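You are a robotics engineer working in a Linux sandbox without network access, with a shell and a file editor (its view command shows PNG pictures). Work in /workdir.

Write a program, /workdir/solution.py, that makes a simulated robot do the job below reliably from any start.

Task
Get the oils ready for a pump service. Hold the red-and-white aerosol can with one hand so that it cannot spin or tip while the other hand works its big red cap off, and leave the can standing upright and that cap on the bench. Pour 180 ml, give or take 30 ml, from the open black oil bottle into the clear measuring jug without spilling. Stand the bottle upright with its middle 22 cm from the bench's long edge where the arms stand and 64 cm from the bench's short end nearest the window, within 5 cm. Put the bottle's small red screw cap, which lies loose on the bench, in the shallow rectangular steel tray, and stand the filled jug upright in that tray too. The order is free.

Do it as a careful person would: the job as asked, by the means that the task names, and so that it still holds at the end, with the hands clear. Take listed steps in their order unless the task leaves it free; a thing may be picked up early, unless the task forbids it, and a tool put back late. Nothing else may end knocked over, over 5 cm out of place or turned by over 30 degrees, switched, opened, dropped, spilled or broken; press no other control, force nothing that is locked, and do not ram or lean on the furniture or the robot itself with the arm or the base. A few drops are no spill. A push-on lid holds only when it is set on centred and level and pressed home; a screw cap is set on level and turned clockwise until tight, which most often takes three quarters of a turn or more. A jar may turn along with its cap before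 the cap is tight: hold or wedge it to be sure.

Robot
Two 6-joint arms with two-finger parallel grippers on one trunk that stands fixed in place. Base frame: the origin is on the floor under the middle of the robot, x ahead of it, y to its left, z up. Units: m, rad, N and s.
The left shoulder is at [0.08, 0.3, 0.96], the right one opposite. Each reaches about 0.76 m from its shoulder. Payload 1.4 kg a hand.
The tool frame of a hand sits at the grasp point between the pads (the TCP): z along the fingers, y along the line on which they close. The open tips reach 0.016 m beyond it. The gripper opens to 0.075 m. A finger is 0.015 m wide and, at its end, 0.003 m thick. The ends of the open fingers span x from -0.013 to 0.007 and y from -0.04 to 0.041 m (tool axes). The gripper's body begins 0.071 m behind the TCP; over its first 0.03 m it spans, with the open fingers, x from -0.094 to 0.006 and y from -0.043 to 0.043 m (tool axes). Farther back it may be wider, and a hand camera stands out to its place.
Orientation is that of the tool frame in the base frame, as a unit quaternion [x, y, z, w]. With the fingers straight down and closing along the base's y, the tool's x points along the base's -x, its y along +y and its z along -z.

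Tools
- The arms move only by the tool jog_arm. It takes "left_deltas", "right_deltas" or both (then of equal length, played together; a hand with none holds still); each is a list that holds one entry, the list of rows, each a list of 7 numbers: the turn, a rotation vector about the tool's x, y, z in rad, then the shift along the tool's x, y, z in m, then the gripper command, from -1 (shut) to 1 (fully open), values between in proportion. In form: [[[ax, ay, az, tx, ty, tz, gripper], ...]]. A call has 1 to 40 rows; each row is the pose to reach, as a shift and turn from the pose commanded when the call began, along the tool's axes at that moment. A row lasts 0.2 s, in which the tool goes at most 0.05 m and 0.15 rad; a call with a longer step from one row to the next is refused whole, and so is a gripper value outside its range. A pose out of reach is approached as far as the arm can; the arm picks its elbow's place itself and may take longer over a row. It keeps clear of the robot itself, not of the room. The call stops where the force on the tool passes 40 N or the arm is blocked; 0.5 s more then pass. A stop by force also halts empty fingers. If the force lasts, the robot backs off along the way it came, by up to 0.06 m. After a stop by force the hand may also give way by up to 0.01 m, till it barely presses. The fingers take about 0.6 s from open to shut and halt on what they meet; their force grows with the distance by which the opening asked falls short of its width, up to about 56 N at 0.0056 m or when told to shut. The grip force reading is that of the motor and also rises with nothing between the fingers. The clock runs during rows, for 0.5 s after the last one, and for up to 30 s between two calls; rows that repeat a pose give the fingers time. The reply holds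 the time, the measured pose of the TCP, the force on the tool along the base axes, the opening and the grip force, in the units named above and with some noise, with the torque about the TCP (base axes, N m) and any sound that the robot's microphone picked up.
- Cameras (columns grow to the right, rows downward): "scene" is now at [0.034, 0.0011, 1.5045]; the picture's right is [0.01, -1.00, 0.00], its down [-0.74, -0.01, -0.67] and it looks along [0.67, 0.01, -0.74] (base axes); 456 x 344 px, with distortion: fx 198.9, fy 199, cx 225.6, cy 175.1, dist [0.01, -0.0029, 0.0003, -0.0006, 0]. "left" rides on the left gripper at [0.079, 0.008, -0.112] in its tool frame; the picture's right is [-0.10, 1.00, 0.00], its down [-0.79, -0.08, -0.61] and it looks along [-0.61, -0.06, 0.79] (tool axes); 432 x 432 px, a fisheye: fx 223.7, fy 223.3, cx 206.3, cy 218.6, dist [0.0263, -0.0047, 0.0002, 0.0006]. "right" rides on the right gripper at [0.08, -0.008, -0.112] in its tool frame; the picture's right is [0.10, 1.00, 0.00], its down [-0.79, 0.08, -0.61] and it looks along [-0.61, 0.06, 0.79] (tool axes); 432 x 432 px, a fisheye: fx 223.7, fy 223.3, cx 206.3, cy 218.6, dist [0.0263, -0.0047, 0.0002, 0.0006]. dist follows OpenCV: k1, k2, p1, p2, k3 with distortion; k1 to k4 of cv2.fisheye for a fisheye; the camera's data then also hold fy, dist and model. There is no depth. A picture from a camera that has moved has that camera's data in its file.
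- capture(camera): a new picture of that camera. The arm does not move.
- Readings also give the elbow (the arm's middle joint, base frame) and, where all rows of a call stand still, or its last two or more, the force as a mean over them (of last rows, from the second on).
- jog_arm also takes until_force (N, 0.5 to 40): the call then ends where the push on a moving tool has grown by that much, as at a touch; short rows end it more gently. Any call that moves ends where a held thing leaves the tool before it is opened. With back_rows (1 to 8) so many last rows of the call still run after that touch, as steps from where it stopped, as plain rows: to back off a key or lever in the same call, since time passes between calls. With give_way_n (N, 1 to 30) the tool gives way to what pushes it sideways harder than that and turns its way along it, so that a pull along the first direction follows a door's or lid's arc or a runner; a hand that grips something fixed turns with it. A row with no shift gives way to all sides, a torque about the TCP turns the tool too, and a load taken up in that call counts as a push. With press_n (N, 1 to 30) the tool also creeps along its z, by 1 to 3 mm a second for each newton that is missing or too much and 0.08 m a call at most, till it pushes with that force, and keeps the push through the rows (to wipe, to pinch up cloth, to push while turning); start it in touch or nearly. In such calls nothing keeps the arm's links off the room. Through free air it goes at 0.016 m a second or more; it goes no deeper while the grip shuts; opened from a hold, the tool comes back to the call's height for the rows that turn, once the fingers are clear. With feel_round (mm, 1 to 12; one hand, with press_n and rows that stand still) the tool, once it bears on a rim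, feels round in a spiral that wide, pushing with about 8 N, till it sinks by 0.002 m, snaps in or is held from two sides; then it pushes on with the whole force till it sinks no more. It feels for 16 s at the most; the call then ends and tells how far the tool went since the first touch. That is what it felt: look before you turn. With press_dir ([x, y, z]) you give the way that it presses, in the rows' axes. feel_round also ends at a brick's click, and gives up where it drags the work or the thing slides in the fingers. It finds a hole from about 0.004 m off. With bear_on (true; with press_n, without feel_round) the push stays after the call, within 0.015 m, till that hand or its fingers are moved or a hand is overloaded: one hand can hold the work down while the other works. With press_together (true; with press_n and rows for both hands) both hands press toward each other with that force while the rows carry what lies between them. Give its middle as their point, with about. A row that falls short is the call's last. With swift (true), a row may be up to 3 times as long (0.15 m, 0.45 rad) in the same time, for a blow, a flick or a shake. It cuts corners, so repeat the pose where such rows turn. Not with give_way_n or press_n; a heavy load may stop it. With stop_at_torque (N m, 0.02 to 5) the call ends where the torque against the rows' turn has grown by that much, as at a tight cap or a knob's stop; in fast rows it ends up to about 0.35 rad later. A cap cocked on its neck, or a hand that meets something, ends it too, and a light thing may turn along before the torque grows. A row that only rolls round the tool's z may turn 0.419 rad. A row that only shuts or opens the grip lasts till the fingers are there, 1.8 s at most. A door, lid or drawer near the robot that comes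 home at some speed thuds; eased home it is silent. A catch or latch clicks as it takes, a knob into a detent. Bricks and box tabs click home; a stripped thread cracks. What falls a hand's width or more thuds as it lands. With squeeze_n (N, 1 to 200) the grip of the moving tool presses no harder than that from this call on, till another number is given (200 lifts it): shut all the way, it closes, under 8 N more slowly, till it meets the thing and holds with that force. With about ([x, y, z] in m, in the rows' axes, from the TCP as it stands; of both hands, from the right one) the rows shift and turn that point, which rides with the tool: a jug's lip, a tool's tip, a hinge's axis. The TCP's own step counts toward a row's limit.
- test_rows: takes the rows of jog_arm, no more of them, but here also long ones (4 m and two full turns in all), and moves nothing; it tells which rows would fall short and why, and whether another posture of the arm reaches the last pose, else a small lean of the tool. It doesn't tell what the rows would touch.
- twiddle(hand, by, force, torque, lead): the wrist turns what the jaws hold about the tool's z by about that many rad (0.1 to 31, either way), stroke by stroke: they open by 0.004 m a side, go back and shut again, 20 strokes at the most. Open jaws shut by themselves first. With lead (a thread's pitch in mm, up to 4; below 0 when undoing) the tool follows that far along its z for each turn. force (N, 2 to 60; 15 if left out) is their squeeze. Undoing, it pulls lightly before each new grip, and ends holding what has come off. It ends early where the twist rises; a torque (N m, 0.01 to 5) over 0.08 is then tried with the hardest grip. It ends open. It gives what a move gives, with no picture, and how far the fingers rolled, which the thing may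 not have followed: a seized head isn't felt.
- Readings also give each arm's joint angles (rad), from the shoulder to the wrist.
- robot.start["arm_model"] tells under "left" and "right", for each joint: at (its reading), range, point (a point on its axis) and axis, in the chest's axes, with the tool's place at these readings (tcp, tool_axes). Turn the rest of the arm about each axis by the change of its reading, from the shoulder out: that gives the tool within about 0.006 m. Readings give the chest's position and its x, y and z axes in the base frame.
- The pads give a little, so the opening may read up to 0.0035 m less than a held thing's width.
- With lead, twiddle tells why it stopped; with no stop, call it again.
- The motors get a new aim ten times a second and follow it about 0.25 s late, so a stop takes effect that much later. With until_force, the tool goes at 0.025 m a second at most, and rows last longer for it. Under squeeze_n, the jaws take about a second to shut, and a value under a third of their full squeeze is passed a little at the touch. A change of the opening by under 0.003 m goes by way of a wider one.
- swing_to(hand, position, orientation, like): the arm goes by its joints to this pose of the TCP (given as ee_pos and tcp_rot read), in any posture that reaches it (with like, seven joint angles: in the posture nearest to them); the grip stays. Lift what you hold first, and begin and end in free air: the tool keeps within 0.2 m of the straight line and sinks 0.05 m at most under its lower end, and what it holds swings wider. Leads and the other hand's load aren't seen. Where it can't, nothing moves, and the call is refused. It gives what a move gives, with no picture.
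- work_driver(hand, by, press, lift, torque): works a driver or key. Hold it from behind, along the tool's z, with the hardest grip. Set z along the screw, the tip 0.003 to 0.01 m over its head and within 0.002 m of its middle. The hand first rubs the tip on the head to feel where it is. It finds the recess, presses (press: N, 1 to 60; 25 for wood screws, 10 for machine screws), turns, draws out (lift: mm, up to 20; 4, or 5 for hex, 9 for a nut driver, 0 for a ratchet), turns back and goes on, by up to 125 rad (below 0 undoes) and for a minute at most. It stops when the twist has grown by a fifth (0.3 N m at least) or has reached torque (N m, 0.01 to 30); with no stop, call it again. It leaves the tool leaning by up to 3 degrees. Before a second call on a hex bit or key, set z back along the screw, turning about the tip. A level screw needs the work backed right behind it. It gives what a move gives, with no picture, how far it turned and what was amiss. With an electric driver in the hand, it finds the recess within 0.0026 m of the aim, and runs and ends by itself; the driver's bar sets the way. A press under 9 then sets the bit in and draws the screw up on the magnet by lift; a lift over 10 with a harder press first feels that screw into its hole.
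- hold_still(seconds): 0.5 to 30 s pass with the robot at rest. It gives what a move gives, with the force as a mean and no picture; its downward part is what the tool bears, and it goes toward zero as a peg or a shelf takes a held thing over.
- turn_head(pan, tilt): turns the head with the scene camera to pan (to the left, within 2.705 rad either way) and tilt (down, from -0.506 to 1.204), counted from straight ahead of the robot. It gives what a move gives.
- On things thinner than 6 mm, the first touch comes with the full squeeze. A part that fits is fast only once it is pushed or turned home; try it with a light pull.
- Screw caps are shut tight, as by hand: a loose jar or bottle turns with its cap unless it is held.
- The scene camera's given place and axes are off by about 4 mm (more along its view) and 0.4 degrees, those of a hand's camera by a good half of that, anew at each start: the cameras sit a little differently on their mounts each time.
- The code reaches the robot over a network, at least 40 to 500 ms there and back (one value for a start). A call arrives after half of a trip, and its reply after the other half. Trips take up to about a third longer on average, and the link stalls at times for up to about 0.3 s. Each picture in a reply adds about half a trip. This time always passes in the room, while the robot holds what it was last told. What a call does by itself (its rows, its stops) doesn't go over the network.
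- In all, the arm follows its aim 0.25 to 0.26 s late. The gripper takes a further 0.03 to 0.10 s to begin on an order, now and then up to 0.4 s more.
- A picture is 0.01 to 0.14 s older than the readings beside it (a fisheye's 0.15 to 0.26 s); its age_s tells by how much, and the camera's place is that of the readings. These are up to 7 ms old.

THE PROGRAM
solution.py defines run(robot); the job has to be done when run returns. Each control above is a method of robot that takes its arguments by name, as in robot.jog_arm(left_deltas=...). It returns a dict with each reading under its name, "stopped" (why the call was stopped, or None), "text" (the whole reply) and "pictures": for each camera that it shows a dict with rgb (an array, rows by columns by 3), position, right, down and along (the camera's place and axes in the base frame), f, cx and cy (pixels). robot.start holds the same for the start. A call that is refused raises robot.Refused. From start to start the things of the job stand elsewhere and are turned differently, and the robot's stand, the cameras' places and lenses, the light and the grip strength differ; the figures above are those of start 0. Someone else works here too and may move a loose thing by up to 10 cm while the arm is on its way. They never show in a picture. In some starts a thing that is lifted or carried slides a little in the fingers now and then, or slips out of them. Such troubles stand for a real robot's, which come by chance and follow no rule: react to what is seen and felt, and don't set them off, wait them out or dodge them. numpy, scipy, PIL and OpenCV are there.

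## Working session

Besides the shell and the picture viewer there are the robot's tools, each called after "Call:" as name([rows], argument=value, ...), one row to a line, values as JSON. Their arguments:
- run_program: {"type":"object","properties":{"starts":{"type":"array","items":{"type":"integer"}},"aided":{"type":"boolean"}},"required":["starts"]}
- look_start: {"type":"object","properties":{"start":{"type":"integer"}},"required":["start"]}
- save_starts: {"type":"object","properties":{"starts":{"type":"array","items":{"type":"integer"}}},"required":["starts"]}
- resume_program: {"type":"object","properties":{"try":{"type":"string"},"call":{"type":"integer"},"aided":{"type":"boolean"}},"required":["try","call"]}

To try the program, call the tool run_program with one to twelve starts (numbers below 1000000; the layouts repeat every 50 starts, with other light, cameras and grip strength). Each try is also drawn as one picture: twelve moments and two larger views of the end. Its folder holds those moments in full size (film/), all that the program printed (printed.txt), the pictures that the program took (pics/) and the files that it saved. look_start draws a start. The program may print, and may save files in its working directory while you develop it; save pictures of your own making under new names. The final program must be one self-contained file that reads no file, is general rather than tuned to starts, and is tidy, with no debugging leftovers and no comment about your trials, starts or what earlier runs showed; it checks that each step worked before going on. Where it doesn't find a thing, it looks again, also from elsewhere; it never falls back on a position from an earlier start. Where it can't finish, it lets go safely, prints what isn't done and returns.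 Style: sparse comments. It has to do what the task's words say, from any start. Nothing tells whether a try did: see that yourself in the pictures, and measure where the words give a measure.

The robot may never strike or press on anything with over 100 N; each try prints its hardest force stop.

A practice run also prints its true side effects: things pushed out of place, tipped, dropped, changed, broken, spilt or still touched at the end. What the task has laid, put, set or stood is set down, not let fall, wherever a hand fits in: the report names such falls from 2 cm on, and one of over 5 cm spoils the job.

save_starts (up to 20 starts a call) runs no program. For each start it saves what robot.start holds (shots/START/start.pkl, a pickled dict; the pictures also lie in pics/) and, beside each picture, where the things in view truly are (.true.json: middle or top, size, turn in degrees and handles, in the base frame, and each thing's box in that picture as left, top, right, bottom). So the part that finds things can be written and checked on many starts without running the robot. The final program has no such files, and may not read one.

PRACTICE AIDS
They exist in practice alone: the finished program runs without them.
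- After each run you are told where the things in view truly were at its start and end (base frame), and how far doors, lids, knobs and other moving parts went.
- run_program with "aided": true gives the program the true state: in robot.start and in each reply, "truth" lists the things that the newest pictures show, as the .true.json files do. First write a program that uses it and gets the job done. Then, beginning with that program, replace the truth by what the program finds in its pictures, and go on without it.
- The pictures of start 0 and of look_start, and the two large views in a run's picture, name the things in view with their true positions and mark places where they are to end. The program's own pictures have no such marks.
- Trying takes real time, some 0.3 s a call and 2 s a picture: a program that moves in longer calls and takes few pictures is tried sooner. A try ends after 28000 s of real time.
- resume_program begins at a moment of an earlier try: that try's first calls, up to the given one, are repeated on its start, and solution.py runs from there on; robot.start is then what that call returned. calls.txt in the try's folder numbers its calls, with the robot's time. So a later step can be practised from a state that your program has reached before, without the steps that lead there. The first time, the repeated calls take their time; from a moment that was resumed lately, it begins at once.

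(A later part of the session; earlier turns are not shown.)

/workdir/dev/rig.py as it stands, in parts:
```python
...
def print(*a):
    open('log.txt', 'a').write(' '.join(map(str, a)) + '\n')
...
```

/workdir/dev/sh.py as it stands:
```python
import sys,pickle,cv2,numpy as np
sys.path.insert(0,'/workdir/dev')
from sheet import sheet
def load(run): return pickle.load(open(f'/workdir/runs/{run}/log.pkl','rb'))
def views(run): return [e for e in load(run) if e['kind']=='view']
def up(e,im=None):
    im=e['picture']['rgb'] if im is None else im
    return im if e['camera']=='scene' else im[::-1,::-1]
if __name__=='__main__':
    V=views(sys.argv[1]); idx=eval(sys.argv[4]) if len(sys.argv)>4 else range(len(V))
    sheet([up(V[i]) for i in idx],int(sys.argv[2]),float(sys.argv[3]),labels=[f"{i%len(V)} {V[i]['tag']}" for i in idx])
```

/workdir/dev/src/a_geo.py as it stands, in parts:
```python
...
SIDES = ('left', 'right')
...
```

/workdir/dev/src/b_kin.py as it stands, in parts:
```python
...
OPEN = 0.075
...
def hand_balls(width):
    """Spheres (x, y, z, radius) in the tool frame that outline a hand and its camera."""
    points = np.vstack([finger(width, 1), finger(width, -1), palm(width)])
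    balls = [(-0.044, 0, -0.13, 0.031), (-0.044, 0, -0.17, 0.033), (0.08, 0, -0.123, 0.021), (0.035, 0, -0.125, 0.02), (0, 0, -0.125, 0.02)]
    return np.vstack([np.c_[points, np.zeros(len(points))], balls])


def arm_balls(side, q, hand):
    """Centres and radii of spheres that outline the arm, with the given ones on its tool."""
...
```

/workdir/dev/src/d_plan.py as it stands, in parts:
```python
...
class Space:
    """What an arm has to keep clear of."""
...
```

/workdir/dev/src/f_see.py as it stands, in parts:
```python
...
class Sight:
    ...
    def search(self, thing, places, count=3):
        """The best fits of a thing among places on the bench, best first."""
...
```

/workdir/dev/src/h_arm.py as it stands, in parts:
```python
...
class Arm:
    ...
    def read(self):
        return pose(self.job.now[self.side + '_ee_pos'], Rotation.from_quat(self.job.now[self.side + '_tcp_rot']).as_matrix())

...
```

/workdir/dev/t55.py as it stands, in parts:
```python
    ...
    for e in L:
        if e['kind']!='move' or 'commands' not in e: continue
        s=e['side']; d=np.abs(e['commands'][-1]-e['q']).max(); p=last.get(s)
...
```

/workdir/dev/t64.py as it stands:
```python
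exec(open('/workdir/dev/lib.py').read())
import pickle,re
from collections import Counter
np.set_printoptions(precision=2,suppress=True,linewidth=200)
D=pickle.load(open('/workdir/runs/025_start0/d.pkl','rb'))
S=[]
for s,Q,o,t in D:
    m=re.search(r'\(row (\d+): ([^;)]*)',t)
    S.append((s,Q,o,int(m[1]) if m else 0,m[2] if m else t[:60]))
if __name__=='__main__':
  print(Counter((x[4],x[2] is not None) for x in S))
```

```bash
cd /workdir; export OMP_NUM_THREADS=1 OPENBLAS_NUM_THREADS=1; cat > dev/t65.py <<'E'
exec(open('/workdir/dev/t64.py').read().replace("if __name__=='__main__':","if 0:"))
np.set_printoptions(precision=3,suppress=True,linewidth=200)
for (s,Q,o,n,why),(_,_,_,t) in zip(S,D):
    a=float(re.search(r'and ([\d.]+) rad',t)[1]) if n else 0
    if ('joint' in why or 'pose' in why) and a<1: print(s,n,why,Q[n-2],Q[n-1])
print()
hand=hand_balls(OPEN)
for (s,Q,o,n,why),(_,_,_,t) in zip(S,D):
    if 'body' in why:
        m=np.array([1,1 if s=='left' else -1,1])
        c,r=arm_balls(s,Q[n-2],hand); c=c*m
        d=np.hypot(c[:,0],c[:,1])-r
        k=np.argsort(d)[:1]
        kx=np.argmin(np.where(np.abs(c[:,1])<.25,c[:,0]-r,9))
        print(s[0],n,Q[n-2]*[m[1],1,1,1,m[1],m[1]],k,c[k[0]],r[k[0]],'%.3f'%d[k[0]], re.search(r'by ([\d.]+) m',t)[1])
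E
python dev/t65.py | head -80
```

```text
left 40 joint 4 at its end (1 is at the shoulder [-0.086  0.574  0.834  1.553 -0.297 -1.032] [-0.108  0.59   0.818  1.564 -0.302 -1.051]

r 36 [-1.392 -0.221  2.528  0.5   -0.701 -0.868] [9] [0.107 0.04  1.047] 0.042 0.072 0.004
r 40 [-1.239  0.085  2.293  0.563 -0.441 -1.429] [155] [0.061 0.014 0.922] 0.021 0.042 0.013
l 23 [ 1.26  -0.478  2.443  1.312  0.34  -1.203] [2] [0.029 0.204 1.194] 0.055 0.151 0.004
l 28 [-0.1   -0.971  2.478  0.722 -0.154 -0.192] [0] [-0.007  0.307  1.02 ] 0.055 0.252 0.006
l 33 [-0.999 -0.037  2.527  0.238 -0.695 -0.956] [155] [0.132 0.097 0.879] 0.021 0.142 0.011
l 38 [-1.277  0.978  0.963  1.141 -0.51  -1.667] [3] [0.139 0.04  1.159] 0.055 0.089 0.007
l 40 [-1.646  0.044  1.829  1.441 -0.942 -1.709] [8] [0.039 0.017 1.208] 0.042 0.000 0.004
l 18 [ 1.011  0.154  2.377  0.797  0.501 -1.055] [0] [0.079 0.331 1.064] 0.055 0.285 0.005
r 35 [-1.394  0.661  1.523  0.557 -0.897 -1.213] [4] [0.109 0.028 1.175] 0.055 0.057 0.008
l 39 [-1.383  0.65   1.457  1.237 -0.593 -1.904] [4] [0.111 0.031 1.184] 0.055 0.060 0.012
r 40 [-1.254  0.28   2.463 -1.065  0.248  0.039] [10] [0.137 0.064 1.056] 0.042 0.110 0.023
l 40 [-1.402  0.337  1.813  0.949 -0.251 -1.447] [155] [ 0.01  -0.049  0.978] 0.021 0.029 0.007
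l 39 [ 0.805  0.639  2.277  1.202  0.627 -1.851] [0] [0.118 0.36  1.045] 0.055 0.324 0.004
l 37 [-1.204  0.53   1.978 -0.253 -0.258 -0.992] [4] [0.148 0.071 1.164] 0.055 0.109 0.026
l 36 [-1.365  1.091  1.048 -0.062 -1.176 -0.426] [3] [0.121 0.01  1.126] 0.055 0.066 0.011
l 34 [-0.434  0.08   2.598  0.227  1.061  1.112] [60] [0.173 0.081 0.849] 0.0 0.191 0.006
l 32 [-0.858 -0.73   2.709  0.978 -0.488 -1.004] [155] [0.043 0.21  0.943] 0.021 0.194 0.004
r 37 [-1.674  0.147  1.994  0.957 -1.232 -1.296] [8] [0.029 0.004 1.139] 0.042 -0.012 0.018
l 29 [ 0.039 -0.889  2.631  0.514 -0.138  0.115] [0] [-0.002  0.298  1.027] 0.055 0.243 0.007
l 33 [ 0.419 -0.474  2.604  0.918 -0.505 -1.394] [2] [-0.032  0.259  1.195] 0.055 0.206 0.009
l 36 [ 1.162 -0.373  2.731  0.665  1.063  1.383] [2] [0.03  0.23  1.206] 0.055 0.177 0.007
l 25 [-0.24   0.696  2.248  1.007 -0.39   0.99 ] [0] [0.145 0.279 1.041] 0.055 0.260 0.008
l 33 [-1.109  0.192  2.528 -0.63  -0.475 -0.131] [10] [0.17  0.078 1.059] 0.042 0.145 0.007
l 38 [-1.308  0.771  1.433  0.247 -0.539 -1.589] [4] [0.138 0.012 1.154] 0.055 0.083 0.015
l 40 [-1.276  0.012  1.711  1.163  0.25   0.68 ] [90] [ 0.052 -0.032  1.088] 0.0 0.061 0.01
l 37 [-1.325  0.913  1.305 -0.269 -0.451 -0.157] [3] [0.127 0.033 1.162] 0.055 0.076 0.012
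l 39 [-0.987  0.847  1.329  0.341  0.63   0.903] [2] [0.18  0.118 1.135] 0.055 0.160 0.018
l 40 [-1.273  0.773  1.287  1.167 -1.154 -1.497] [3] [0.131 0.067 1.196] 0.055 0.093 0.007
l 37 [ 0.546 -0.495  2.693  0.568 -0.462 -1.056] [2] [-0.03   0.245  1.192] 0.055 0.192 0.005
r 39 [-1.331  0.743  2.181 -1.411 -0.532  0.058] [4] [0.125 0.035 1.096] 0.055 0.075 0.005
l 37 [-1.443  1.043  0.778  1.138 -1.137 -1.356] [3] [0.095 0.028 1.148] 0.055 0.044 0.018
r 38 [-1.31   0.606  1.586  0.716 -0.389 -0.921] [4] [0.128 0.044 1.183] 0.055 0.081 0.015
l 27 [ 0.664 -0.665  2.361  1.388  0.398  1.351] [2] [-0.052  0.212  1.168] 0.055 0.163 0.009
l 37 [-1.112  0.195  2.01   0.725  0.102  0.298] [80] [0.133 0.028 0.931] 0.0 0.136 0.008
r 37 [-0.107 -0.194  2.611  0.722  0.149  1.933] [2] [0.029 0.303 1.219] 0.055 0.250 0.006
```

```bash
cd /workdir; ls runs/022_start21 runs/022_start21/film | head -40; python - <<'E'
import pickle
d=pickle.load(open('/workdir/shots/0/start.pkl','rb'))
print(d.keys()); print(d['arm_model']['left'])
E
```

```text
runs/022_start21:
calls.txt
film
film.png
log.pkl
log.txt
pics
printed.txt
solution.py

runs/022_start21/film:
00_0s.png
01_26s.png
02_96s.png
03_140s.png
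04_226s.png
05_314s.png
06_417s.png
07_507s.png
08_538s.png
09_601s.png
10_651s.png
11_760s.png
dict_keys(['stopped', 'text', 'clock', 'left_ee_pos', 'left_tcp_rot', 'left_force', 'left_wrist_torque', 'left_grip_width', 'left_grasp_force', 'left_joint angles', 'left_elbow', 'right_ee_pos', 'right_tcp_rot', 'right_force', 'right_wrist_torque', 'right_grip_width', 'right_grasp_force', 'right_joint angles', 'right_elbow', 'chest position', 'chest axes', 'head pan, tilt', 'pictures', 'arm_model'])
{'at': [-0.00489, 0.46513, 0.0, 1.62316, 1.04563, 1.57673, -0.00436], 'range': [[-2.58309, 3.01942], [-1.53589, 2.05949], [0.0, 0.0], [0.03491, 3.05433], [-1.53589, 1.53589], [0.03491, 3.10669], [-2.05949, 2.05949]], 'point': [[0.06, 0.3, -0.0409], [0.08, 0.3001, 0.0], [0.08, 0.3001, 0.0], [0.1984, 0.3006, 0.236], [0.441, 0.3018, 0.1669], [0.4811, 0.302, 0.0933], [0.4419, 0.3021, 0.0576]], 'axis': [[0.0, 0.0, -1.0], [-0.0048, 1.0, 0.0], [0.0, 0.0, 0.0], [-0.0048, 1.0, 0.0], [-0.0048, 1.0, 0.0], [1.0, 0.0048, 0.0079], [-0.0079, -0.0059, 1.0]], 'slides': [False, False, False, False, False, False, False], 'tcp': [0.3989, 0.3028, -0.0737], 'tool_axes': [[-1.0, -0.0004, -0.0079], [-0.0005, 1.0, 0.0059], [0.0079, 0.0059, -1.0]]}
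```

View /workdir/runs/022_start21/film/03_140s.png

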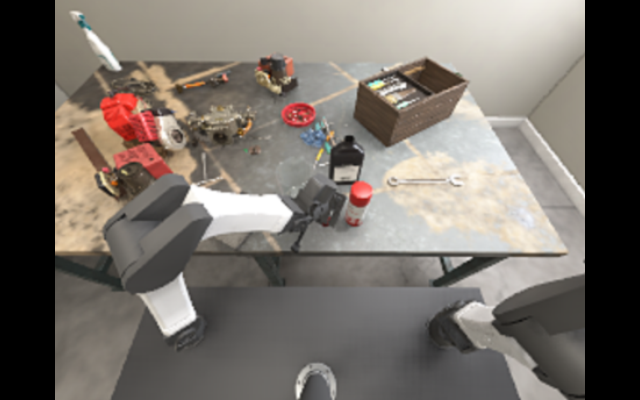

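```bash
cd /workdir; export OMP_NUM_THREADS=1 OPENBLAS_NUM_THREADS=1; cat > dev/t66.py <<'E'
exec(open('/workdir/dev/t64.py').read().replace("if __name__=='__main__':","if 0:"))
np.set_printoptions(precision=3,suppress=True,linewidth=200)
hand=hand_balls(OPEN)
free=[];hit=[];hq=[]
for (s,Q,o,n,why) in S:
    m=np.array([1,1 if s=='left' else -1,1])
    c,r=arm_balls(s,Q,hand); c=c*m
    free.append(c[:n-1] if n else c)
    if 'body' in why: hit.append(c[n-1]); hq.append(Q[n-1]*[m[1],1,1,1,m[1],m[1]])
F=np.concatenate(free); H=np.array(hit); hq=np.array(hq)
pickle.dump((F,H,r,hq),open('/tmp/fh.pkl','wb'))
# for each hit, which ball lies in a region that free samples never visit
from scipy.spatial import cKDTree
P=F.reshape(-1,3)
# occupancy maps: min over free of (x - r) per (y,z) cell
X=(F[...,0]-r); 
ys=np.arange(-.2,.56,.05); zs=np.arange(.75,1.35,.04)
print('      ',ys.round(2))
for z in zs[::-1]:
    row=[]
    for y in ys:
        k=(np.abs(F[...,1]-y)<.025)&(np.abs(F[...,2]-z)<.02)&(np.arange(len(r))>=3)
        row.append('%5.0f'%(1e3*X[k].min()) if k.any() else '    .')
    print('%.2f'%z,''.join(row))
for h,q in zip(H,hq):
    lowk=np.argmin(np.where(h[:,0]-r<.2,h[:,2]-r,9)+10*(np.arange(len(r))<3))
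    dm=np.hypot(h[:,0],h[:,1])-r
    db=np.hypot(h[:,0]-.06,h[:,1]-.3)-r+10*(np.arange(len(r))<11)
    print(q,'mast %.3f z %.2f'%(dm.min(),h[dm.argmin(),2]),'low',h[lowk],r[lowk],'base %.3f z %.2f'%(db.min(),h[db.argmin(),2]))
E
python dev/t66.py
```

```text
       [-0.2  -0.15 -0.1  -0.05 -0.    0.05  0.1   0.15  0.2   0.25  0.3   0.35  0.4   0.45  0.5   0.55]
1.35     .  159  139  130  171   53   29   90    9   12  -23   84  114  112  111  340
1.31    98  130   34   32   49   45   40   10   25   15  -57  -50   61   82   87  142
1.27    97   77   41   32   28   27   19   -6  -68 -102 -122  -93  -52   72   68  112
1.23    97   66   79  -10   11   -1   -7  -11 -117 -164 -167 -140 -116  -36   52   90
1.19    74   74   60   -7   -6  -10   -2   14   18 -185 -206 -180 -180  -91   43   69
1.15    77   39  -14  -17  -13  -10   40   29   40   21 -200 -215 -215   21   48   50
1.11     6   -3   -6   -7    1   24   31   31   34   37   64 -204 -213 -208   30   80
1.07   -10   42   -5  -19   -7   -5   32   63   44   60   78   86   14   29   15   75
1.03    27   -2    8   23    8   -7   62   44   21    2   91   83   19   21   10   72
0.99    29   17   30  -11   25  -18   85   22   54  108  104   84   45   23   72   72
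0.95    36   31   12   41    4   13   54   61   22  107  100   74   59   19   73   98
0.91    19   25   42   55  -23   80   83   25  124  120  124  126   21   19  106  138
0.87    93   81  104  141  109  147  111  170  161  183  153  139   22   73  133  143
0.83   180  177  168  174  154  172  172  225  189  181  173  163  169  168  157  171
0.79   308  349  289  279  151  175  233  235  237  180  225  163  173  185  172    .
0.75   351  386  287  371  334    .    .  594  597  262  270    .  261  273    .    .
[-1.442 -0.219  2.545  0.492 -0.715 -0.885] mast 0.060 z 1.04 low [0.163 0.049 0.853] 0.0 base 0.146 z 0.91
[-1.281  0.092  2.303  0.557 -0.449 -1.455] mast 0.030 z 0.92 low [0.169 0.064 0.823] 0.0 base 0.217 z 0.92
[ 1.265 -0.483  2.467  1.325  0.351 -1.241] mast 0.149 z 1.19 low [0.157 0.332 0.926] 0.0 base 0.061 z 0.97
[-0.131 -0.988  2.499  0.717 -0.158 -0.197] mast 0.254 z 1.02 low [0.119 0.275 1.01 ] 0.021 base 0.043 z 1.01
[-1.045 -0.031  2.546  0.224 -0.71  -0.977] mast 0.134 z 0.87 low [0.122 0.095 0.873] 0.021 base 0.183 z 0.91
[-1.322  1.002  0.949  1.145 -0.519 -1.699] mast 0.077 z 1.15 low [ 0.196 -0.14   0.836] 0.0 base 0.435 z 0.96
[-1.696  0.05   1.831  1.451 -0.959 -1.739] mast -0.012 z 1.21 low [-0.007  0.039  1.007] 0.021 base 0.204 z 1.06
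[ 1.007  0.173  2.404  0.793  0.521 -1.098] mast 0.287 z 1.06 low [0.145 0.446 0.851] 0.0 base 0.151 z 0.92
[-1.445  0.681  1.519  0.55  -0.915 -1.238] mast 0.043 z 1.17 low [ 0.081 -0.157  0.875] 0.021 base 0.403 z 0.92
[-1.429  0.668  1.453  1.243 -0.604 -1.939] mast 0.047 z 1.18 low [ 0.195 -0.11   0.843] 0.0 base 0.328 z 0.96
[-1.296  0.29   2.477 -1.1    0.252  0.04 ] mast 0.100 z 1.05 low [ 0.148 -0.035  0.872] 0.021 base 0.278 z 1.00
[-1.447  0.348  1.815  0.95  -0.256 -1.473] mast 0.029 z 0.97 low [ 0.099 -0.006  0.859] 0.0 base 0.286 z 0.97
[ 0.8    0.656  2.287  1.208  0.639 -1.885] mast 0.325 z 1.04 low [0.167 0.39  0.796] 0.0 base 0.106 z 0.91
[-1.249  0.546  1.984 -0.276 -0.263 -1.011] mast 0.098 z 1.16 low [ 0.106 -0.124  0.878] 0.021 base 0.369 z 0.97
[-1.414  1.118  1.035 -0.081 -1.2   -0.434] mast 0.052 z 1.12 low [ 0.169 -0.252  0.826] 0.021 base 0.521 z 0.90
[-0.466  0.088  2.616  0.213  1.083  1.136] mast 0.178 z 0.85 low [0.163 0.085 0.833] 0.0 base 0.159 z 0.89
[-0.902 -0.739  2.732  0.98  -0.499 -1.026] mast 0.194 z 1.05 low [0.172 0.207 0.851] 0.0 base 0.039 z 0.96
[-1.728  0.156  2.     0.958 -1.256 -1.321] mast -0.028 z 1.14 low [0.022 0.029 0.933] 0.021 base 0.234 z 1.01
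[ 0.013 -0.903  2.655  0.505 -0.142  0.118] mast 0.244 z 1.03 low [0.135 0.322 0.97 ] 0.021 base 0.057 z 0.97
[ 0.404 -0.478  2.624  0.919 -0.516 -1.424] mast 0.207 z 1.19 low [0.14  0.389 0.856] 0.0 base 0.080 z 0.96
[ 1.163 -0.374  2.751  0.66   1.085  1.41 ] mast 0.177 z 1.21 low [0.098 0.434 0.867] 0.021 base 0.090 z 0.92
[-0.279  0.725  2.264  1.01  -0.401  1.019] mast 0.257 z 1.04 low [0.187 0.25  0.798] 0.0 base 0.105 z 0.82
[-1.157  0.203  2.546 -0.663 -0.486 -0.134] mast 0.134 z 1.05 low [0.172 0.058 0.849] 0.021 base 0.245 z 0.85
[-1.353  0.791  1.428  0.234 -0.549 -1.619] mast 0.070 z 1.15 low [ 0.195 -0.215  0.85 ] 0.0 base 0.451 z 0.99
[-1.318  0.018  1.711  1.167  0.254  0.692] mast 0.048 z 1.08 low [ 0.157 -0.013  0.984] 0.0 base 0.205 z 1.09
[-1.372  0.937  1.297 -0.292 -0.459 -0.16 ] mast 0.063 z 1.16 low [ 0.167 -0.221  0.855] 0.021 base 0.496 z 0.99
[-1.025  0.868  1.322  0.331  0.642  0.919] mast 0.152 z 1.13 low [0.224 0.03  1.137] 0.055 base 0.464 z 0.98
[-1.315  0.792  1.28   1.171 -1.175 -1.523] mast 0.081 z 1.16 low [ 0.161 -0.113  0.877] 0.021 base 0.375 z 0.94
[ 0.535 -0.498  2.713  0.562 -0.471 -1.076] mast 0.193 z 1.19 low [0.166 0.431 0.841] 0.0 base 0.102 z 0.94
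[-1.375  0.762  2.19  -1.453 -0.542  0.059] mast 0.062 z 1.09 low [ 0.171 -0.11   0.806] 0.021 base 0.345 z 0.93
[-1.492  1.069  0.76   1.143 -1.159 -1.382] mast 0.030 z 1.14 low [ 0.092 -0.214  0.879] 0.021 base 0.459 z 0.94
[-1.355  0.623  1.584  0.712 -0.396 -0.939] mast 0.068 z 1.18 low [ 0.17  -0.155  0.818] 0.0 base 0.355 z 0.91
[ 0.652 -0.674  2.378  1.401  0.409  1.387] mast 0.164 z 1.17 low [0.188 0.373 0.932] 0.0 base 0.043 z 1.01
[-1.155  0.205  2.016  0.721  0.104  0.303] mast 0.123 z 0.93 low [0.144 0.013 0.859] 0.0 base 0.194 z 0.98
[-0.13  -0.192  2.629  0.719  0.152  1.97 ] mast 0.250 z 1.14 low [0.2   0.296 0.827] 0.0 base 0.101 z 0.94
```

```bash
cd /workdir; export OMP_NUM_THREADS=1 OPENBLAS_NUM_THREADS=1; cat > dev/t67.py <<'E'
exec(open('/workdir/dev/lib.py').read())
import pickle
np.set_printoptions(precision=3,suppress=True,linewidth=200)
F,H,r,hq=pickle.load(open('/tmp/fh.pkl','rb'))
def plate(c,X,Z):
    dx,dz=c[...,3:,0]-X,c[...,3:,2]-Z
    return (np.hypot(np.maximum(dx,0),np.maximum(dz,0))+np.minimum(np.maximum(dx,dz),0)-r[3:]).min(-1)
def mast(c,x): return (np.hypot(c[...,0]-x,c[...,1])-r).min(-1)
def base(c,y):
    d=np.hypot(c[...,11:,0]-.06,c[...,11:,1]-y); return (np.hypot(d,np.maximum(c[...,11:,2]-.97,0))-r[11:]).min(-1)
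def upper(c):
    return (np.linalg.norm(c[...,11:,None,:]-c[...,None,:2,:],axis=-1)-r[11:,None]).min((-1,-2))
for X in (.14,.16,.18,.2):
  for Z in (.86,.88,.9,.92):
    f=plate(F,X,Z); h=plate(H,X,Z); t=np.sort(f)[3]
    print(X,Z,'free min',np.sort(f)[:4],'hits under t+.015',(h<t+.015).sum())
for x in (-.08,-.05,-.02,0,.02): print('mast',x,np.sort(mast(F,x))[:5],np.sort(mast(H,x))[:8])
print('base',np.sort(base(F,.3))[:8],np.sort(base(H,.3))[:10])
print('base2',np.sort(base(F,-.3))[:8],np.sort(base(H,-.3))[:10])
print('upper',np.sort(upper(F))[:8],np.sort(upper(H))[:10])
for h,q in zip(H,hq): print(q,'plate %.3f mast %.3f base %.3f b2 %.3f up %.3f'%(plate(h,.16,.88),mast(h,-.05),base(h,.3),base(h,-.3),upper(h)))
c,_=arm_balls('left',np.array([-1.05,.25,2.2,.1,-.71,-.9]),hand_balls(OPEN)); print(plate(c,.16,.88))
E
python dev/t67.py
```

```text
0.14 0.86 free min [-0.009 -0.004 -0.002  0.001] hits under t+.015 21
0.14 0.88 free min [-0.029 -0.024 -0.022 -0.019] hits under t+.015 8
0.14 0.9 free min [-0.049 -0.044 -0.039 -0.038] hits under t+.015 7
0.14 0.92 free min [-0.064 -0.064 -0.059 -0.058] hits under t+.015 6
0.16 0.86 free min [-0.009 -0.009 -0.008 -0.005] hits under t+.015 24
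0.16 0.88 free min [-0.029 -0.024 -0.022 -0.019] hits under t+.015 22
0.16 0.9 free min [-0.049 -0.044 -0.042 -0.039] hits under t+.015 8
0.16 0.92 free min [-0.069 -0.064 -0.059 -0.058] hits under t+.015 7
0.18 0.86 free min [-0.029 -0.023 -0.021 -0.021] hits under t+.015 18
0.18 0.88 free min [-0.029 -0.029 -0.028 -0.026] hits under t+.015 24
0.18 0.9 free min [-0.049 -0.044 -0.042 -0.039] hits under t+.015 22
0.18 0.92 free min [-0.069 -0.064 -0.062 -0.059] hits under t+.015 8
0.2 0.86 free min [-0.049 -0.041 -0.037 -0.037] hits under t+.015 9
0.2 0.88 free min [-0.049 -0.043 -0.041 -0.041] hits under t+.015 18
0.2 0.9 free min [-0.049 -0.049 -0.048 -0.046] hits under t+.015 24
0.2 0.92 free min [-0.069 -0.064 -0.062 -0.059] hits under t+.015 22
mast -0.08 [0.058 0.067 0.07  0.072 0.074] [0.051 0.061 0.068 0.108 0.109 0.121 0.122 0.126]
mast -0.05 [0.029 0.037 0.042 0.044 0.044] [0.022 0.032 0.046 0.079 0.08  0.092 0.093 0.096]
mast -0.02 [0.    0.007 0.013 0.014 0.019] [-0.008  0.005  0.031  0.049  0.05   0.062  0.065  0.067]
mast 0 [-0.012 -0.011 -0.005 -0.005  0.   ] [-0.028 -0.012  0.029  0.03   0.03   0.043  0.047  0.048]
mast 0.02 [-0.032 -0.024 -0.018 -0.017 -0.016] [-0.033 -0.024  0.011  0.012  0.023  0.028  0.029  0.031]
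base [0.043 0.048 0.052 0.058 0.058 0.058 0.059 0.062] [0.039 0.053 0.055 0.057 0.061 0.08  0.09  0.101 0.102 0.105]
base2 [0.056 0.057 0.063 0.063 0.064 0.068 0.076 0.077] [0.035 0.064 0.069 0.07  0.085 0.111 0.13  0.145 0.145 0.149]
upper [0.05  0.052 0.055 0.057 0.059 0.061 0.063 0.066] [0.088 0.093 0.11  0.115 0.124 0.13  0.138 0.14  0.15  0.151]
[-1.442 -0.219  2.545  0.492 -0.715 -0.885] plate -0.008 mast 0.107 base 0.146 b2 0.323 up 0.178
[-1.281  0.092  2.303  0.557 -0.449 -1.455] plate -0.011 mast 0.080 base 0.217 b2 0.278 up 0.211
[ 1.265 -0.483  2.467  1.325  0.351 -1.241] plate 0.046 mast 0.162 base 0.061 b2 0.628 up 0.093
[-0.131 -0.988  2.499  0.717 -0.158 -0.197] plate 0.109 mast 0.257 base 0.055 b2 0.545 up 0.110
[-1.045 -0.031  2.546  0.224 -0.71  -0.977] plate -0.028 mast 0.176 base 0.183 b2 0.363 up 0.194
[-1.322  1.002  0.949  1.145 -0.519 -1.699] plate -0.006 mast 0.126 base 0.435 b2 0.070 up 0.282
[-1.696  0.05   1.831  1.451 -0.959 -1.739] plate 0.106 mast 0.032 base 0.215 b2 0.280 up 0.179
[ 1.007  0.173  2.404  0.793  0.521 -1.098] plate -0.016 mast 0.302 base 0.151 b2 0.680 up 0.164
[-1.445  0.681  1.519  0.55  -0.915 -1.238] plate -0.026 mast 0.092 base 0.403 b2 0.111 up 0.293
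[-1.429  0.668  1.453  1.243 -0.604 -1.939] plate -0.010 mast 0.096 base 0.328 b2 0.145 up 0.226
[-1.296  0.29   2.477 -1.1    0.252  0.04 ] plate -0.029 mast 0.146 base 0.280 b2 0.130 up 0.235
[-1.447  0.348  1.815  0.95  -0.256 -1.473] plate -0.021 mast 0.046 base 0.286 b2 0.191 up 0.244
[ 0.8    0.656  2.287  1.208  0.639 -1.885] plate 0.003 mast 0.343 base 0.106 b2 0.607 up 0.124
[-1.249  0.546  1.984 -0.276 -0.263 -1.011] plate -0.023 mast 0.144 base 0.369 b2 0.154 up 0.287
[-1.414  1.118  1.035 -0.081 -1.2   -0.434] plate -0.012 mast 0.102 base 0.521 b2 0.064 up 0.349
[-0.466  0.088  2.616  0.213  1.083  1.136] plate -0.000 mast 0.224 base 0.159 b2 0.392 up 0.184
[-0.902 -0.739  2.732  0.98  -0.499 -1.026] plate -0.009 mast 0.209 base 0.039 b2 0.468 up 0.115
[-1.728  0.156  2.     0.958 -1.256 -1.321] plate 0.032 mast 0.022 base 0.237 b2 0.236 up 0.207
[ 0.013 -0.903  2.655  0.505 -0.142  0.118] plate 0.069 mast 0.244 base 0.057 b2 0.574 up 0.130
[ 0.404 -0.478  2.624  0.919 -0.516 -1.424] plate -0.020 mast 0.206 base 0.080 b2 0.573 up 0.138
[ 1.163 -0.374  2.751  0.66   1.085  1.41 ] plate -0.034 mast 0.188 base 0.090 b2 0.652 up 0.140
[-0.279  0.725  2.264  1.01  -0.401  1.019] plate -0.003 mast 0.283 base 0.105 b2 0.532 up 0.151
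[-1.157  0.203  2.546 -0.663 -0.486 -0.134] plate -0.009 mast 0.178 base 0.245 b2 0.275 up 0.224
[-1.353  0.791  1.428  0.234 -0.549 -1.619] plate 0.008 mast 0.118 base 0.452 b2 0.035 up 0.314
[-1.318  0.018  1.711  1.167  0.254  0.692] plate 0.104 mast 0.093 base 0.235 b2 0.256 up 0.186
[-1.372  0.937  1.297 -0.292 -0.459 -0.16 ] plate -0.014 mast 0.112 base 0.496 b2 0.085 up 0.336
[-1.025  0.868  1.322  0.331  0.642  0.919] plate 0.072 mast 0.196 base 0.464 b2 0.183 up 0.318
[-1.315  0.792  1.28   1.171 -1.175 -1.523] plate -0.020 mast 0.128 base 0.375 b2 0.172 up 0.254
[ 0.535 -0.498  2.713  0.562 -0.471 -1.076] plate -0.005 mast 0.192 base 0.102 b2 0.597 up 0.150
[-1.375  0.762  2.19  -1.453 -0.542  0.059] plate -0.013 mast 0.111 base 0.345 b2 0.145 up 0.252
[-1.492  1.069  0.76   1.143 -1.159 -1.382] plate -0.022 mast 0.079 base 0.459 b2 0.069 up 0.290
[-1.355  0.623  1.584  0.712 -0.396 -0.939] plate -0.014 mast 0.117 base 0.355 b2 0.149 up 0.279
[ 0.652 -0.674  2.378  1.401  0.409  1.387] plate 0.055 mast 0.157 base 0.053 b2 0.572 up 0.088
[-1.155  0.205  2.016  0.721  0.104  0.303] plate -0.019 mast 0.173 base 0.194 b2 0.240 up 0.174
[-0.13  -0.192  2.629  0.719  0.152  1.97 ] plate 0.008 mast 0.259 base 0.101 b2 0.526 up 0.151
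-0.0014122426566071655
```

```bash
cd /workdir; export OMP_NUM_THREADS=1 OPENBLAS_NUM_THREADS=1; cat > dev/t68.py <<'E'
exec(open('/workdir/dev/t64.py').read().replace("if __name__=='__main__':","if 0:"))
np.set_printoptions(precision=3,suppress=True,linewidth=200)
hand=hand_balls(OPEN); rest={s:np.array([1.1 if s=='left' else -1.1,-0.3,1.7,0.9,0,0]) for s in SIDES}
hits=[];free=[]
for (s,Q,o,n,why) in S:
    t=SIDES[s=='left']; sp=Space([],arm_balls(t,rest[t] if o is None else o,hand))
    g=sp.gap(*arm_balls(s,Q,hand))
    free.append((g[:n-1] if n else g).min())
    if 'other' in why: hits.append((g[n-2],g[n-1]))
    if 'body' in why and g[n-1]<.05: print('body',Q[n-1],g[n-1])
print(np.array(sorted(hits,key=lambda h:h[1])).T); print(np.sort(free)[:20])
def body_gap(c,r):
    x,y,z=np.moveaxis(c,-1,0)
    dx,dz=x-.17,z-.88
    plate=np.hypot(np.maximum(dx,0),np.maximum(dz,0))+np.minimum(np.maximum(dx,dz),0)
    mast=np.hypot(x+.05,y)-.06
    base=np.hypot(np.hypot(x-.06,np.abs(y)-.3),np.maximum(z-.97,0))-.07
    return (np.minimum(np.minimum(plate,mast),base)-r)[...,3:].min(-1)
for run in sorted(glob.glob('/workdir/runs/0[12]*/log.pkl')):
    L=pickle.load(open(run,'rb'))
    if not isinstance(L,list): continue
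    M=[e for e in L if isinstance(e,dict) and e.get('kind')=='move' and 'commands' in e]
    if not M: continue
    G=[(body_gap(*arm_balls(e['side'],e['commands'],hand)).min(),e['side'],e['who'][-3:]) for e in M]
    G.sort(key=lambda g:g[0]); print(run.split('/')[-2],[('%.3f'%g[0],g[1],g[2][0]) for g in G[:4]])
E
python dev/t68.py
```

```text
body [1.445 0.681 1.519 0.55  0.915 1.238] 0.014434087639331947
body [-1.429  0.668  1.453  1.243 -0.604 -1.939] 0.04029792598712788
body [-1.414  1.118  1.035 -0.081 -1.2   -0.434] 0.0056709503147893345
body [-1.353  0.791  1.428  0.234 -0.549 -1.619] 0.038166362645997
body [-1.372  0.937  1.297 -0.292 -0.459 -0.16 ] 0.02054611380256889
body [-1.492  1.069  0.76   1.143 -1.159 -1.382] -0.038244335426334757
[[-0.028 -0.013 -0.035 -0.017 -0.03  -0.018 -0.017 -0.009 -0.004 -0.017 -0.024 -0.017 -0.006 -0.01  -0.002 -0.011 -0.011 -0.014 -0.023 -0.004 -0.007 -0.013 -0.004 -0.016 -0.003  0.002  0.001  0.014
   0.014  0.024  0.036  0.038]
 [-0.043 -0.036 -0.032 -0.03  -0.03  -0.029 -0.028 -0.023 -0.023 -0.023 -0.022 -0.022 -0.022 -0.021 -0.021 -0.02  -0.02  -0.019 -0.018 -0.018 -0.017 -0.017 -0.017 -0.016 -0.014 -0.013 -0.011 -0.006
  -0.001  0.002  0.013  0.027]]
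[-0.045 -0.035 -0.03  -0.028 -0.024 -0.023 -0.023 -0.023 -0.021 -0.02  -0.02  -0.019 -0.018 -0.018 -0.018 -0.017 -0.017 -0.017 -0.017 -0.016]
010_start0 [('0.019', 'right', 'reach'), ('0.021', 'right', 'reach'), ('0.027', 'right', 'pick'), ('0.045', 'left', 'place')]
010_start1 [('0.000', 'right', 'reach'), ('0.001', 'right', 'reach'), ('0.004', 'right', 'let_go'), ('0.004', 'right', 'park')]
012_start52 [('0.064', 'right', 'prepare'), ('0.068', 'right', 'park'), ('0.121', 'right', 'overlook'), ('0.127', 'left', 'overlook')]
012_start53 [('0.065', 'right', 'prepare'), ('0.069', 'right', 'park'), ('0.124', 'left', 'overlook'), ('0.128', 'left', 'overlook')]
012_start54 [('0.111', 'left', 'overlook'), ('0.121', 'left', 'park'), ('0.143', 'left', 'park'), ('0.144', 'left', 'park')]
012_start55 [('0.064', 'right', 'prepare'), ('0.068', 'right', 'park'), ('0.125', 'left', 'overlook'), ('0.130', 'left', 'park')]
012_start56 [('0.082', 'right', 'overlook'), ('0.137', 'left', 'overlook'), ('0.142', 'left', 'park'), ('0.146', 'right', 'park')]
012_start57 [('0.081', 'right', 'overlook'), ('0.125', 'left', 'overlook'), ('0.131', 'left', 'park'), ('0.144', 'left', 'park')]
012_start58 [('0.065', 'right', 'prepare'), ('0.069', 'right', 'park'), ('0.092', 'right', 'overlook'), ('0.136', 'left', 'overlook')]
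012_start59 [('0.102', 'left', 'overlook'), ('0.104', 'left', 'park'), ('0.135', 'right', 'overlook'), ('0.138', 'right', 'overlook')]
012_start60 [('0.063', 'right', 'prepare'), ('0.067', 'right', 'park'), ('0.122', 'left', 'overlook'), ('0.128', 'left', 'park')]
012_start61 [('0.127', 'right', 'prepare'), ('0.144', 'left', 'park'), ('0.144', 'left', 'park'), ('0.146', 'right', 'park')]
012_start62 [('0.016', 'right', 'overlook'), ('0.054', 'left', 'overlook'), ('0.065', 'left', 'park'), ('0.097', 'left', 'overlook')]
012_start63 [('0.065', 'right', 'prepare'), ('0.069', 'right', 'park'), ('0.119', 'left', 'overlook'), ('0.122', 'left', 'overlook')]
013_start0 [('0.016', 'right', 'park'), ('0.019', 'right', 'reach'), ('0.020', 'right', 'reach'), ('0.020', 'right', 'reach')]
013_start2 [('0.007', 'right', 'park'), ('0.008', 'right', 'park'), ('0.008', 'right', 'park'), ('0.008', 'right', 'park')]
014_start0 [('0.018', 'right', 'reach'), ('0.019', 'right', 'reach'), ('0.019', 'right', 'reach'), ('0.021', 'right', 'reach')]
014_start1 [('0.045', 'right', 'place'), ('0.046', 'right', 'reach'), ('0.046', 'right', 'pick'), ('0.051', 'right', 'pick')]
015_start1 [('0.046', 'right', 'reach'), ('0.046', 'right', 'reach'), ('0.046', 'right', 'pick'), ('0.046', 'right', 'place')]
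015_start36 [('0.031', 'left', 'overlook'), ('0.065', 'right', 'attempt'), ('0.069', 'right', 'park'), ('0.080', 'right', 'reach')]
015_start52 [('0.047', 'left', 'hover'), ('0.064', 'right', 'attempt'), ('0.068', 'right', 'park'), ('0.070', 'right', 'reach')]
016_start36 [('0.065', 'right', 'reach'), ('0.065', 'right', 'attempt'), ('0.067', 'right', 'reach'), ('0.069', 'right', 'pick')]
016_start55 [('0.039', 'left', 'line_up'), ('0.043', 'left', 'hover'), ('0.044', 'left', 'overlook'), ('0.045', 'left', 'place')]
017_start21 [('-0.008', 'left', 'set_down'), ('0.000', 'left', 'hover'), ('0.004', 'left', 'hover'), ('0.004', 'left', 'place')]
017_start36 [('0.065', 'right', 'attempt'), ('0.069', 'right', 'park'), ('0.080', 'right', 'reach'), ('0.081', 'right', 'set_down')]
017_start4 [('0.146', 'right', 'park'), ('0.146', 'left', 'park'), ('0.155', 'left', 'attempt'), ('0.155', 'right', 'attempt')]
022_start21 [('-0.016', 'left', 'set_down'), ('-0.005', 'left', 'hover'), ('-0.004', 'left', 'place'), ('-0.004', 'left', 'place')]
022_start36 [('0.065', 'right', 'attempt'), ('0.069', 'right', 'park'), ('0.079', 'right', 'set_down'), ('0.080', 'right', 'reach')]
022_start4 [('0.047', 'left', 'hover'), ('0.067', 'left', 'line_up'), ('0.067', 'left', 'set_down'), ('0.068', 'left', 'park')]
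```

```bash
cd /workdir; grep -l "reach" runs/*/calls.txt | head; sed -n 100,104p runs/022_start36/calls.txt | cut -c1-250; grep -n "let_go" runs/022_start36/log.txt | cut -c1-200; ls runs | tail -8; cat runs/024*/log.txt 2>/dev/null | cut -c1-400 | head; cat dev/fake.py
```

```text
100 214.1 s jog_arm
101 215.1 s jog_arm
102 217.2 s jog_arm
103 219.0 s jog_arm
104 220.2 s jog_arm
167:   ~ l let_go.slide 167.3 [469.1 420.1 866.7] e [0.9 0.1 2.7 0.2 -0.5 0.2] F (0.1 -0.2 -3) w 0.065  
286:   ~ r let_go.slide 304.4 [434.6 -350.5 880.7] e [-1.7 0.5 -1.5 0.3 0.8 0.1] F (3.4 0.1 -3.2) w 0.075  
317:   ~ l let_go.slide 339.4 [489.5 61.4 869.6] e [0.8 -1.6 4.9 -0.3 -0.6 -0.2] F (-2.9 -0.4 -2) w 0.0749  
536:   ~ r let_go.slide 486.6 [571.9 -119.7 869.8] e [-1.3 -0.2 13.7 -0.7 2.0 -0.5] F (4 3 -2.5) w 0.0749  
631:   ~ l let_go.slide 572.8 [512.3 282.3 977.6] e [-6.4 -1.3 -2.0 -0.3 1.7 -0.2] F (0.9 0.1 -2.5) w 0.0397  
020_start21
021_start21
022_start21
022_start36
022_start4
023_start21
024_start0
025_start0
import sys,os,pickle,time; sys.path.insert(0,'/workdir/dev')
from lay import things
D='/tmp/fake'+(sys.argv[2] if len(sys.argv)>2 else ''); os.makedirs(D,exist_ok=True); os.chdir(D)
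exec(open('/workdir/solution.py').read())
class Fake:
    def __init__(s,n):
        s.start=pickle.load(open(f'/workdir/shots/{n}/start.pkl','rb')); s.now=dict(s.start); s.T=things(n); s.first=True
        s.cmd={k:pose(s.now[k+'_ee_pos'],Rotation.from_quat(s.now[k+'_tcp_rot']).as_matrix()) for k in SIDES}
    def jog_arm(s,**kw):
        for k in SIDES:
            if k+'_deltas' in kw:
                rows=np.array(kw[k+'_deltas'][0]); T=s.cmd[k]=s.cmd[k]@pose(rows[-1,3:6],rot(rows[-1,:3])); q=ik(k,T); m=-1 if k=='left' else 1
                s.now=dict(s.now,clock=s.now['clock']+.2*len(rows)+.5,stopped=None)
                s.now[k+'_ee_pos']=T[:3,3]; s.now[k+'_tcp_rot']=Rotation.from_matrix(T[:3,:3]).as_quat(); s.now[k+'_joint angles']=[m*q[0],q[1],0,q[2],q[3],m*q[4]+np.pi/2,m*q[5]]
                s.now[k+'_grip_width']=max((rows[-1,6]+1)/2*.075,W[k])
        return s.now
    def swing_to(s,hand,position,orientation,like):
        L=np.linalg.inv(s.cmd[hand])@pose(position,Rotation.from_quat(orientation).as_matrix())
        return s.jog_arm(**{hand+'_deltas':[[[*rotvec(L[:3,:3]),*L[:3,3],2*s.now[hand+'_grip_width']/.075-1]]]})
    class Refused(Exception): pass
    def turn_head(s,**k): return s.now
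    def hold_still(s,**k): return s.now
    def capture(s,camera):
        r=dict(pictures=s.start['pictures'],truth=s.T if s.first else []); s.first=False; return r
W={'left':0,'right':0}
for k in WEIGHT: WEIGHT[k]=0
ML_WEIGHT=0
def about(s):
    s.scene=s.snap(); s.edge,s.end=TRUTH['edge'],TRUTH['end']; s.goal=np.array([s.edge+.22,s.end+.64,BENCH_Z])
    s.things={k:Thing(k,np.r_[t[:2],BENCH_Z],t[3]*(k in('bottle','jug','tray')),0,True) for k,t in TRUTH.items() if k in('can','bottle','jug','tray','small cap')}
Job.look_about=about
MOVE=[]
def review(s,arm,focus=None,head=True):
    if MOVE and focus is s.things['jug'] and s.holder('bottle'):
        rng=np.random.default_rng(MOVE.pop()); jug=focus
        for _ in range(200):
            t=replace(jug,at=jug.at+rng.uniform(.06,.1)*heading(np.array(rng.uniform(0,6.3))))
            if Space(s.standing(jug)).gap(apply(t.frame,skin('jug'))[None],0)[0]>.008 and t.at[0]>s.edge+.07 and not s.in_tray(t): jug.at=t.at; return False
    if focus: focus.sure=True
    return True
Job.review=review; Job.confirm=lambda *a:True
Calibration.count=lambda s,side:4
Job.bench_map=lambda s:(np.zeros(PLANE.shape[:2],'f4'),0)
Job.track=lambda s,sight,t,lift=0:Find(t,.5,1)
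def spot(s,a,c,play):
    if c[0] and c[0] is not a: W[c[0].side]=.065
    return True
Job.reseat=spot; Job.update=lambda *a:'there'
c0=Job.lift
DIPS=[]
def close(s,a,n,g,k): DIPS.extend([-np.arcsin(g.poses[k,2,2])]*(n.kind=='jug')); W[a.side]=g.width; return c0(s,a,n,g,k)
Job.lift=close; Job.measure_bench=lambda s:0; Sight.refine=lambda s,t,*a:Find(t,.5,1)
l0=Job.let_go
def let_go(s,a): W[a.side]=0; l0(s,a)
Job.let_go=let_go
def oil_band(v,at,most): return 0,min(most-.009+.003,.0245)
_print=print
for n in eval(sys.argv[1]):
    open('log.txt','w'); TRUTH.clear(); LOG.clear(); DIPS.clear(); t=time.time(); r=Fake(n%50); MOVE[:]=[n]*(n>=50); W.update(left=0,right=0); out=[]
    print=lambda *a:out.append(a[0])
    plain_run(r)
    L=[l.split() for l in open('log.txt')]
    num=lambda l:[1000*float(x) for x in l[1:4] if x.replace('.','').replace('-','').isdigit()][0]
    if len(sys.argv)>3 and not out[:-1] and not any(l[0]=='TROUBLE' and 'yet' not in l for l in L): _print(n,'ok%s'%('+y'*any('yet' in l for l in L)+'+r'*(sum(l[:3]==['closed','small','cap'] for l in L)-1)+'+j'*(sum(l[:2]==['closed','jug'] for l in L)-1)+''.join('(%.2f)'%d for d in DIPS if d<.7)),end='; ',flush=True); continue
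    _print('\n',n,'%.0fs'%(time.time()-t),'%.0f'%r.now['clock'],' '.join('!'+'_'.join(l[1:7]) if l[0]=='TROUBLE' else f"{l[0][0]}{l[1][:3]}:{num(l):.0f}" for l in L if l[0] in('grip','place','meet','TROUBLE') or l[:2]==['pour','plan']),*out[:-1],flush=True)
```

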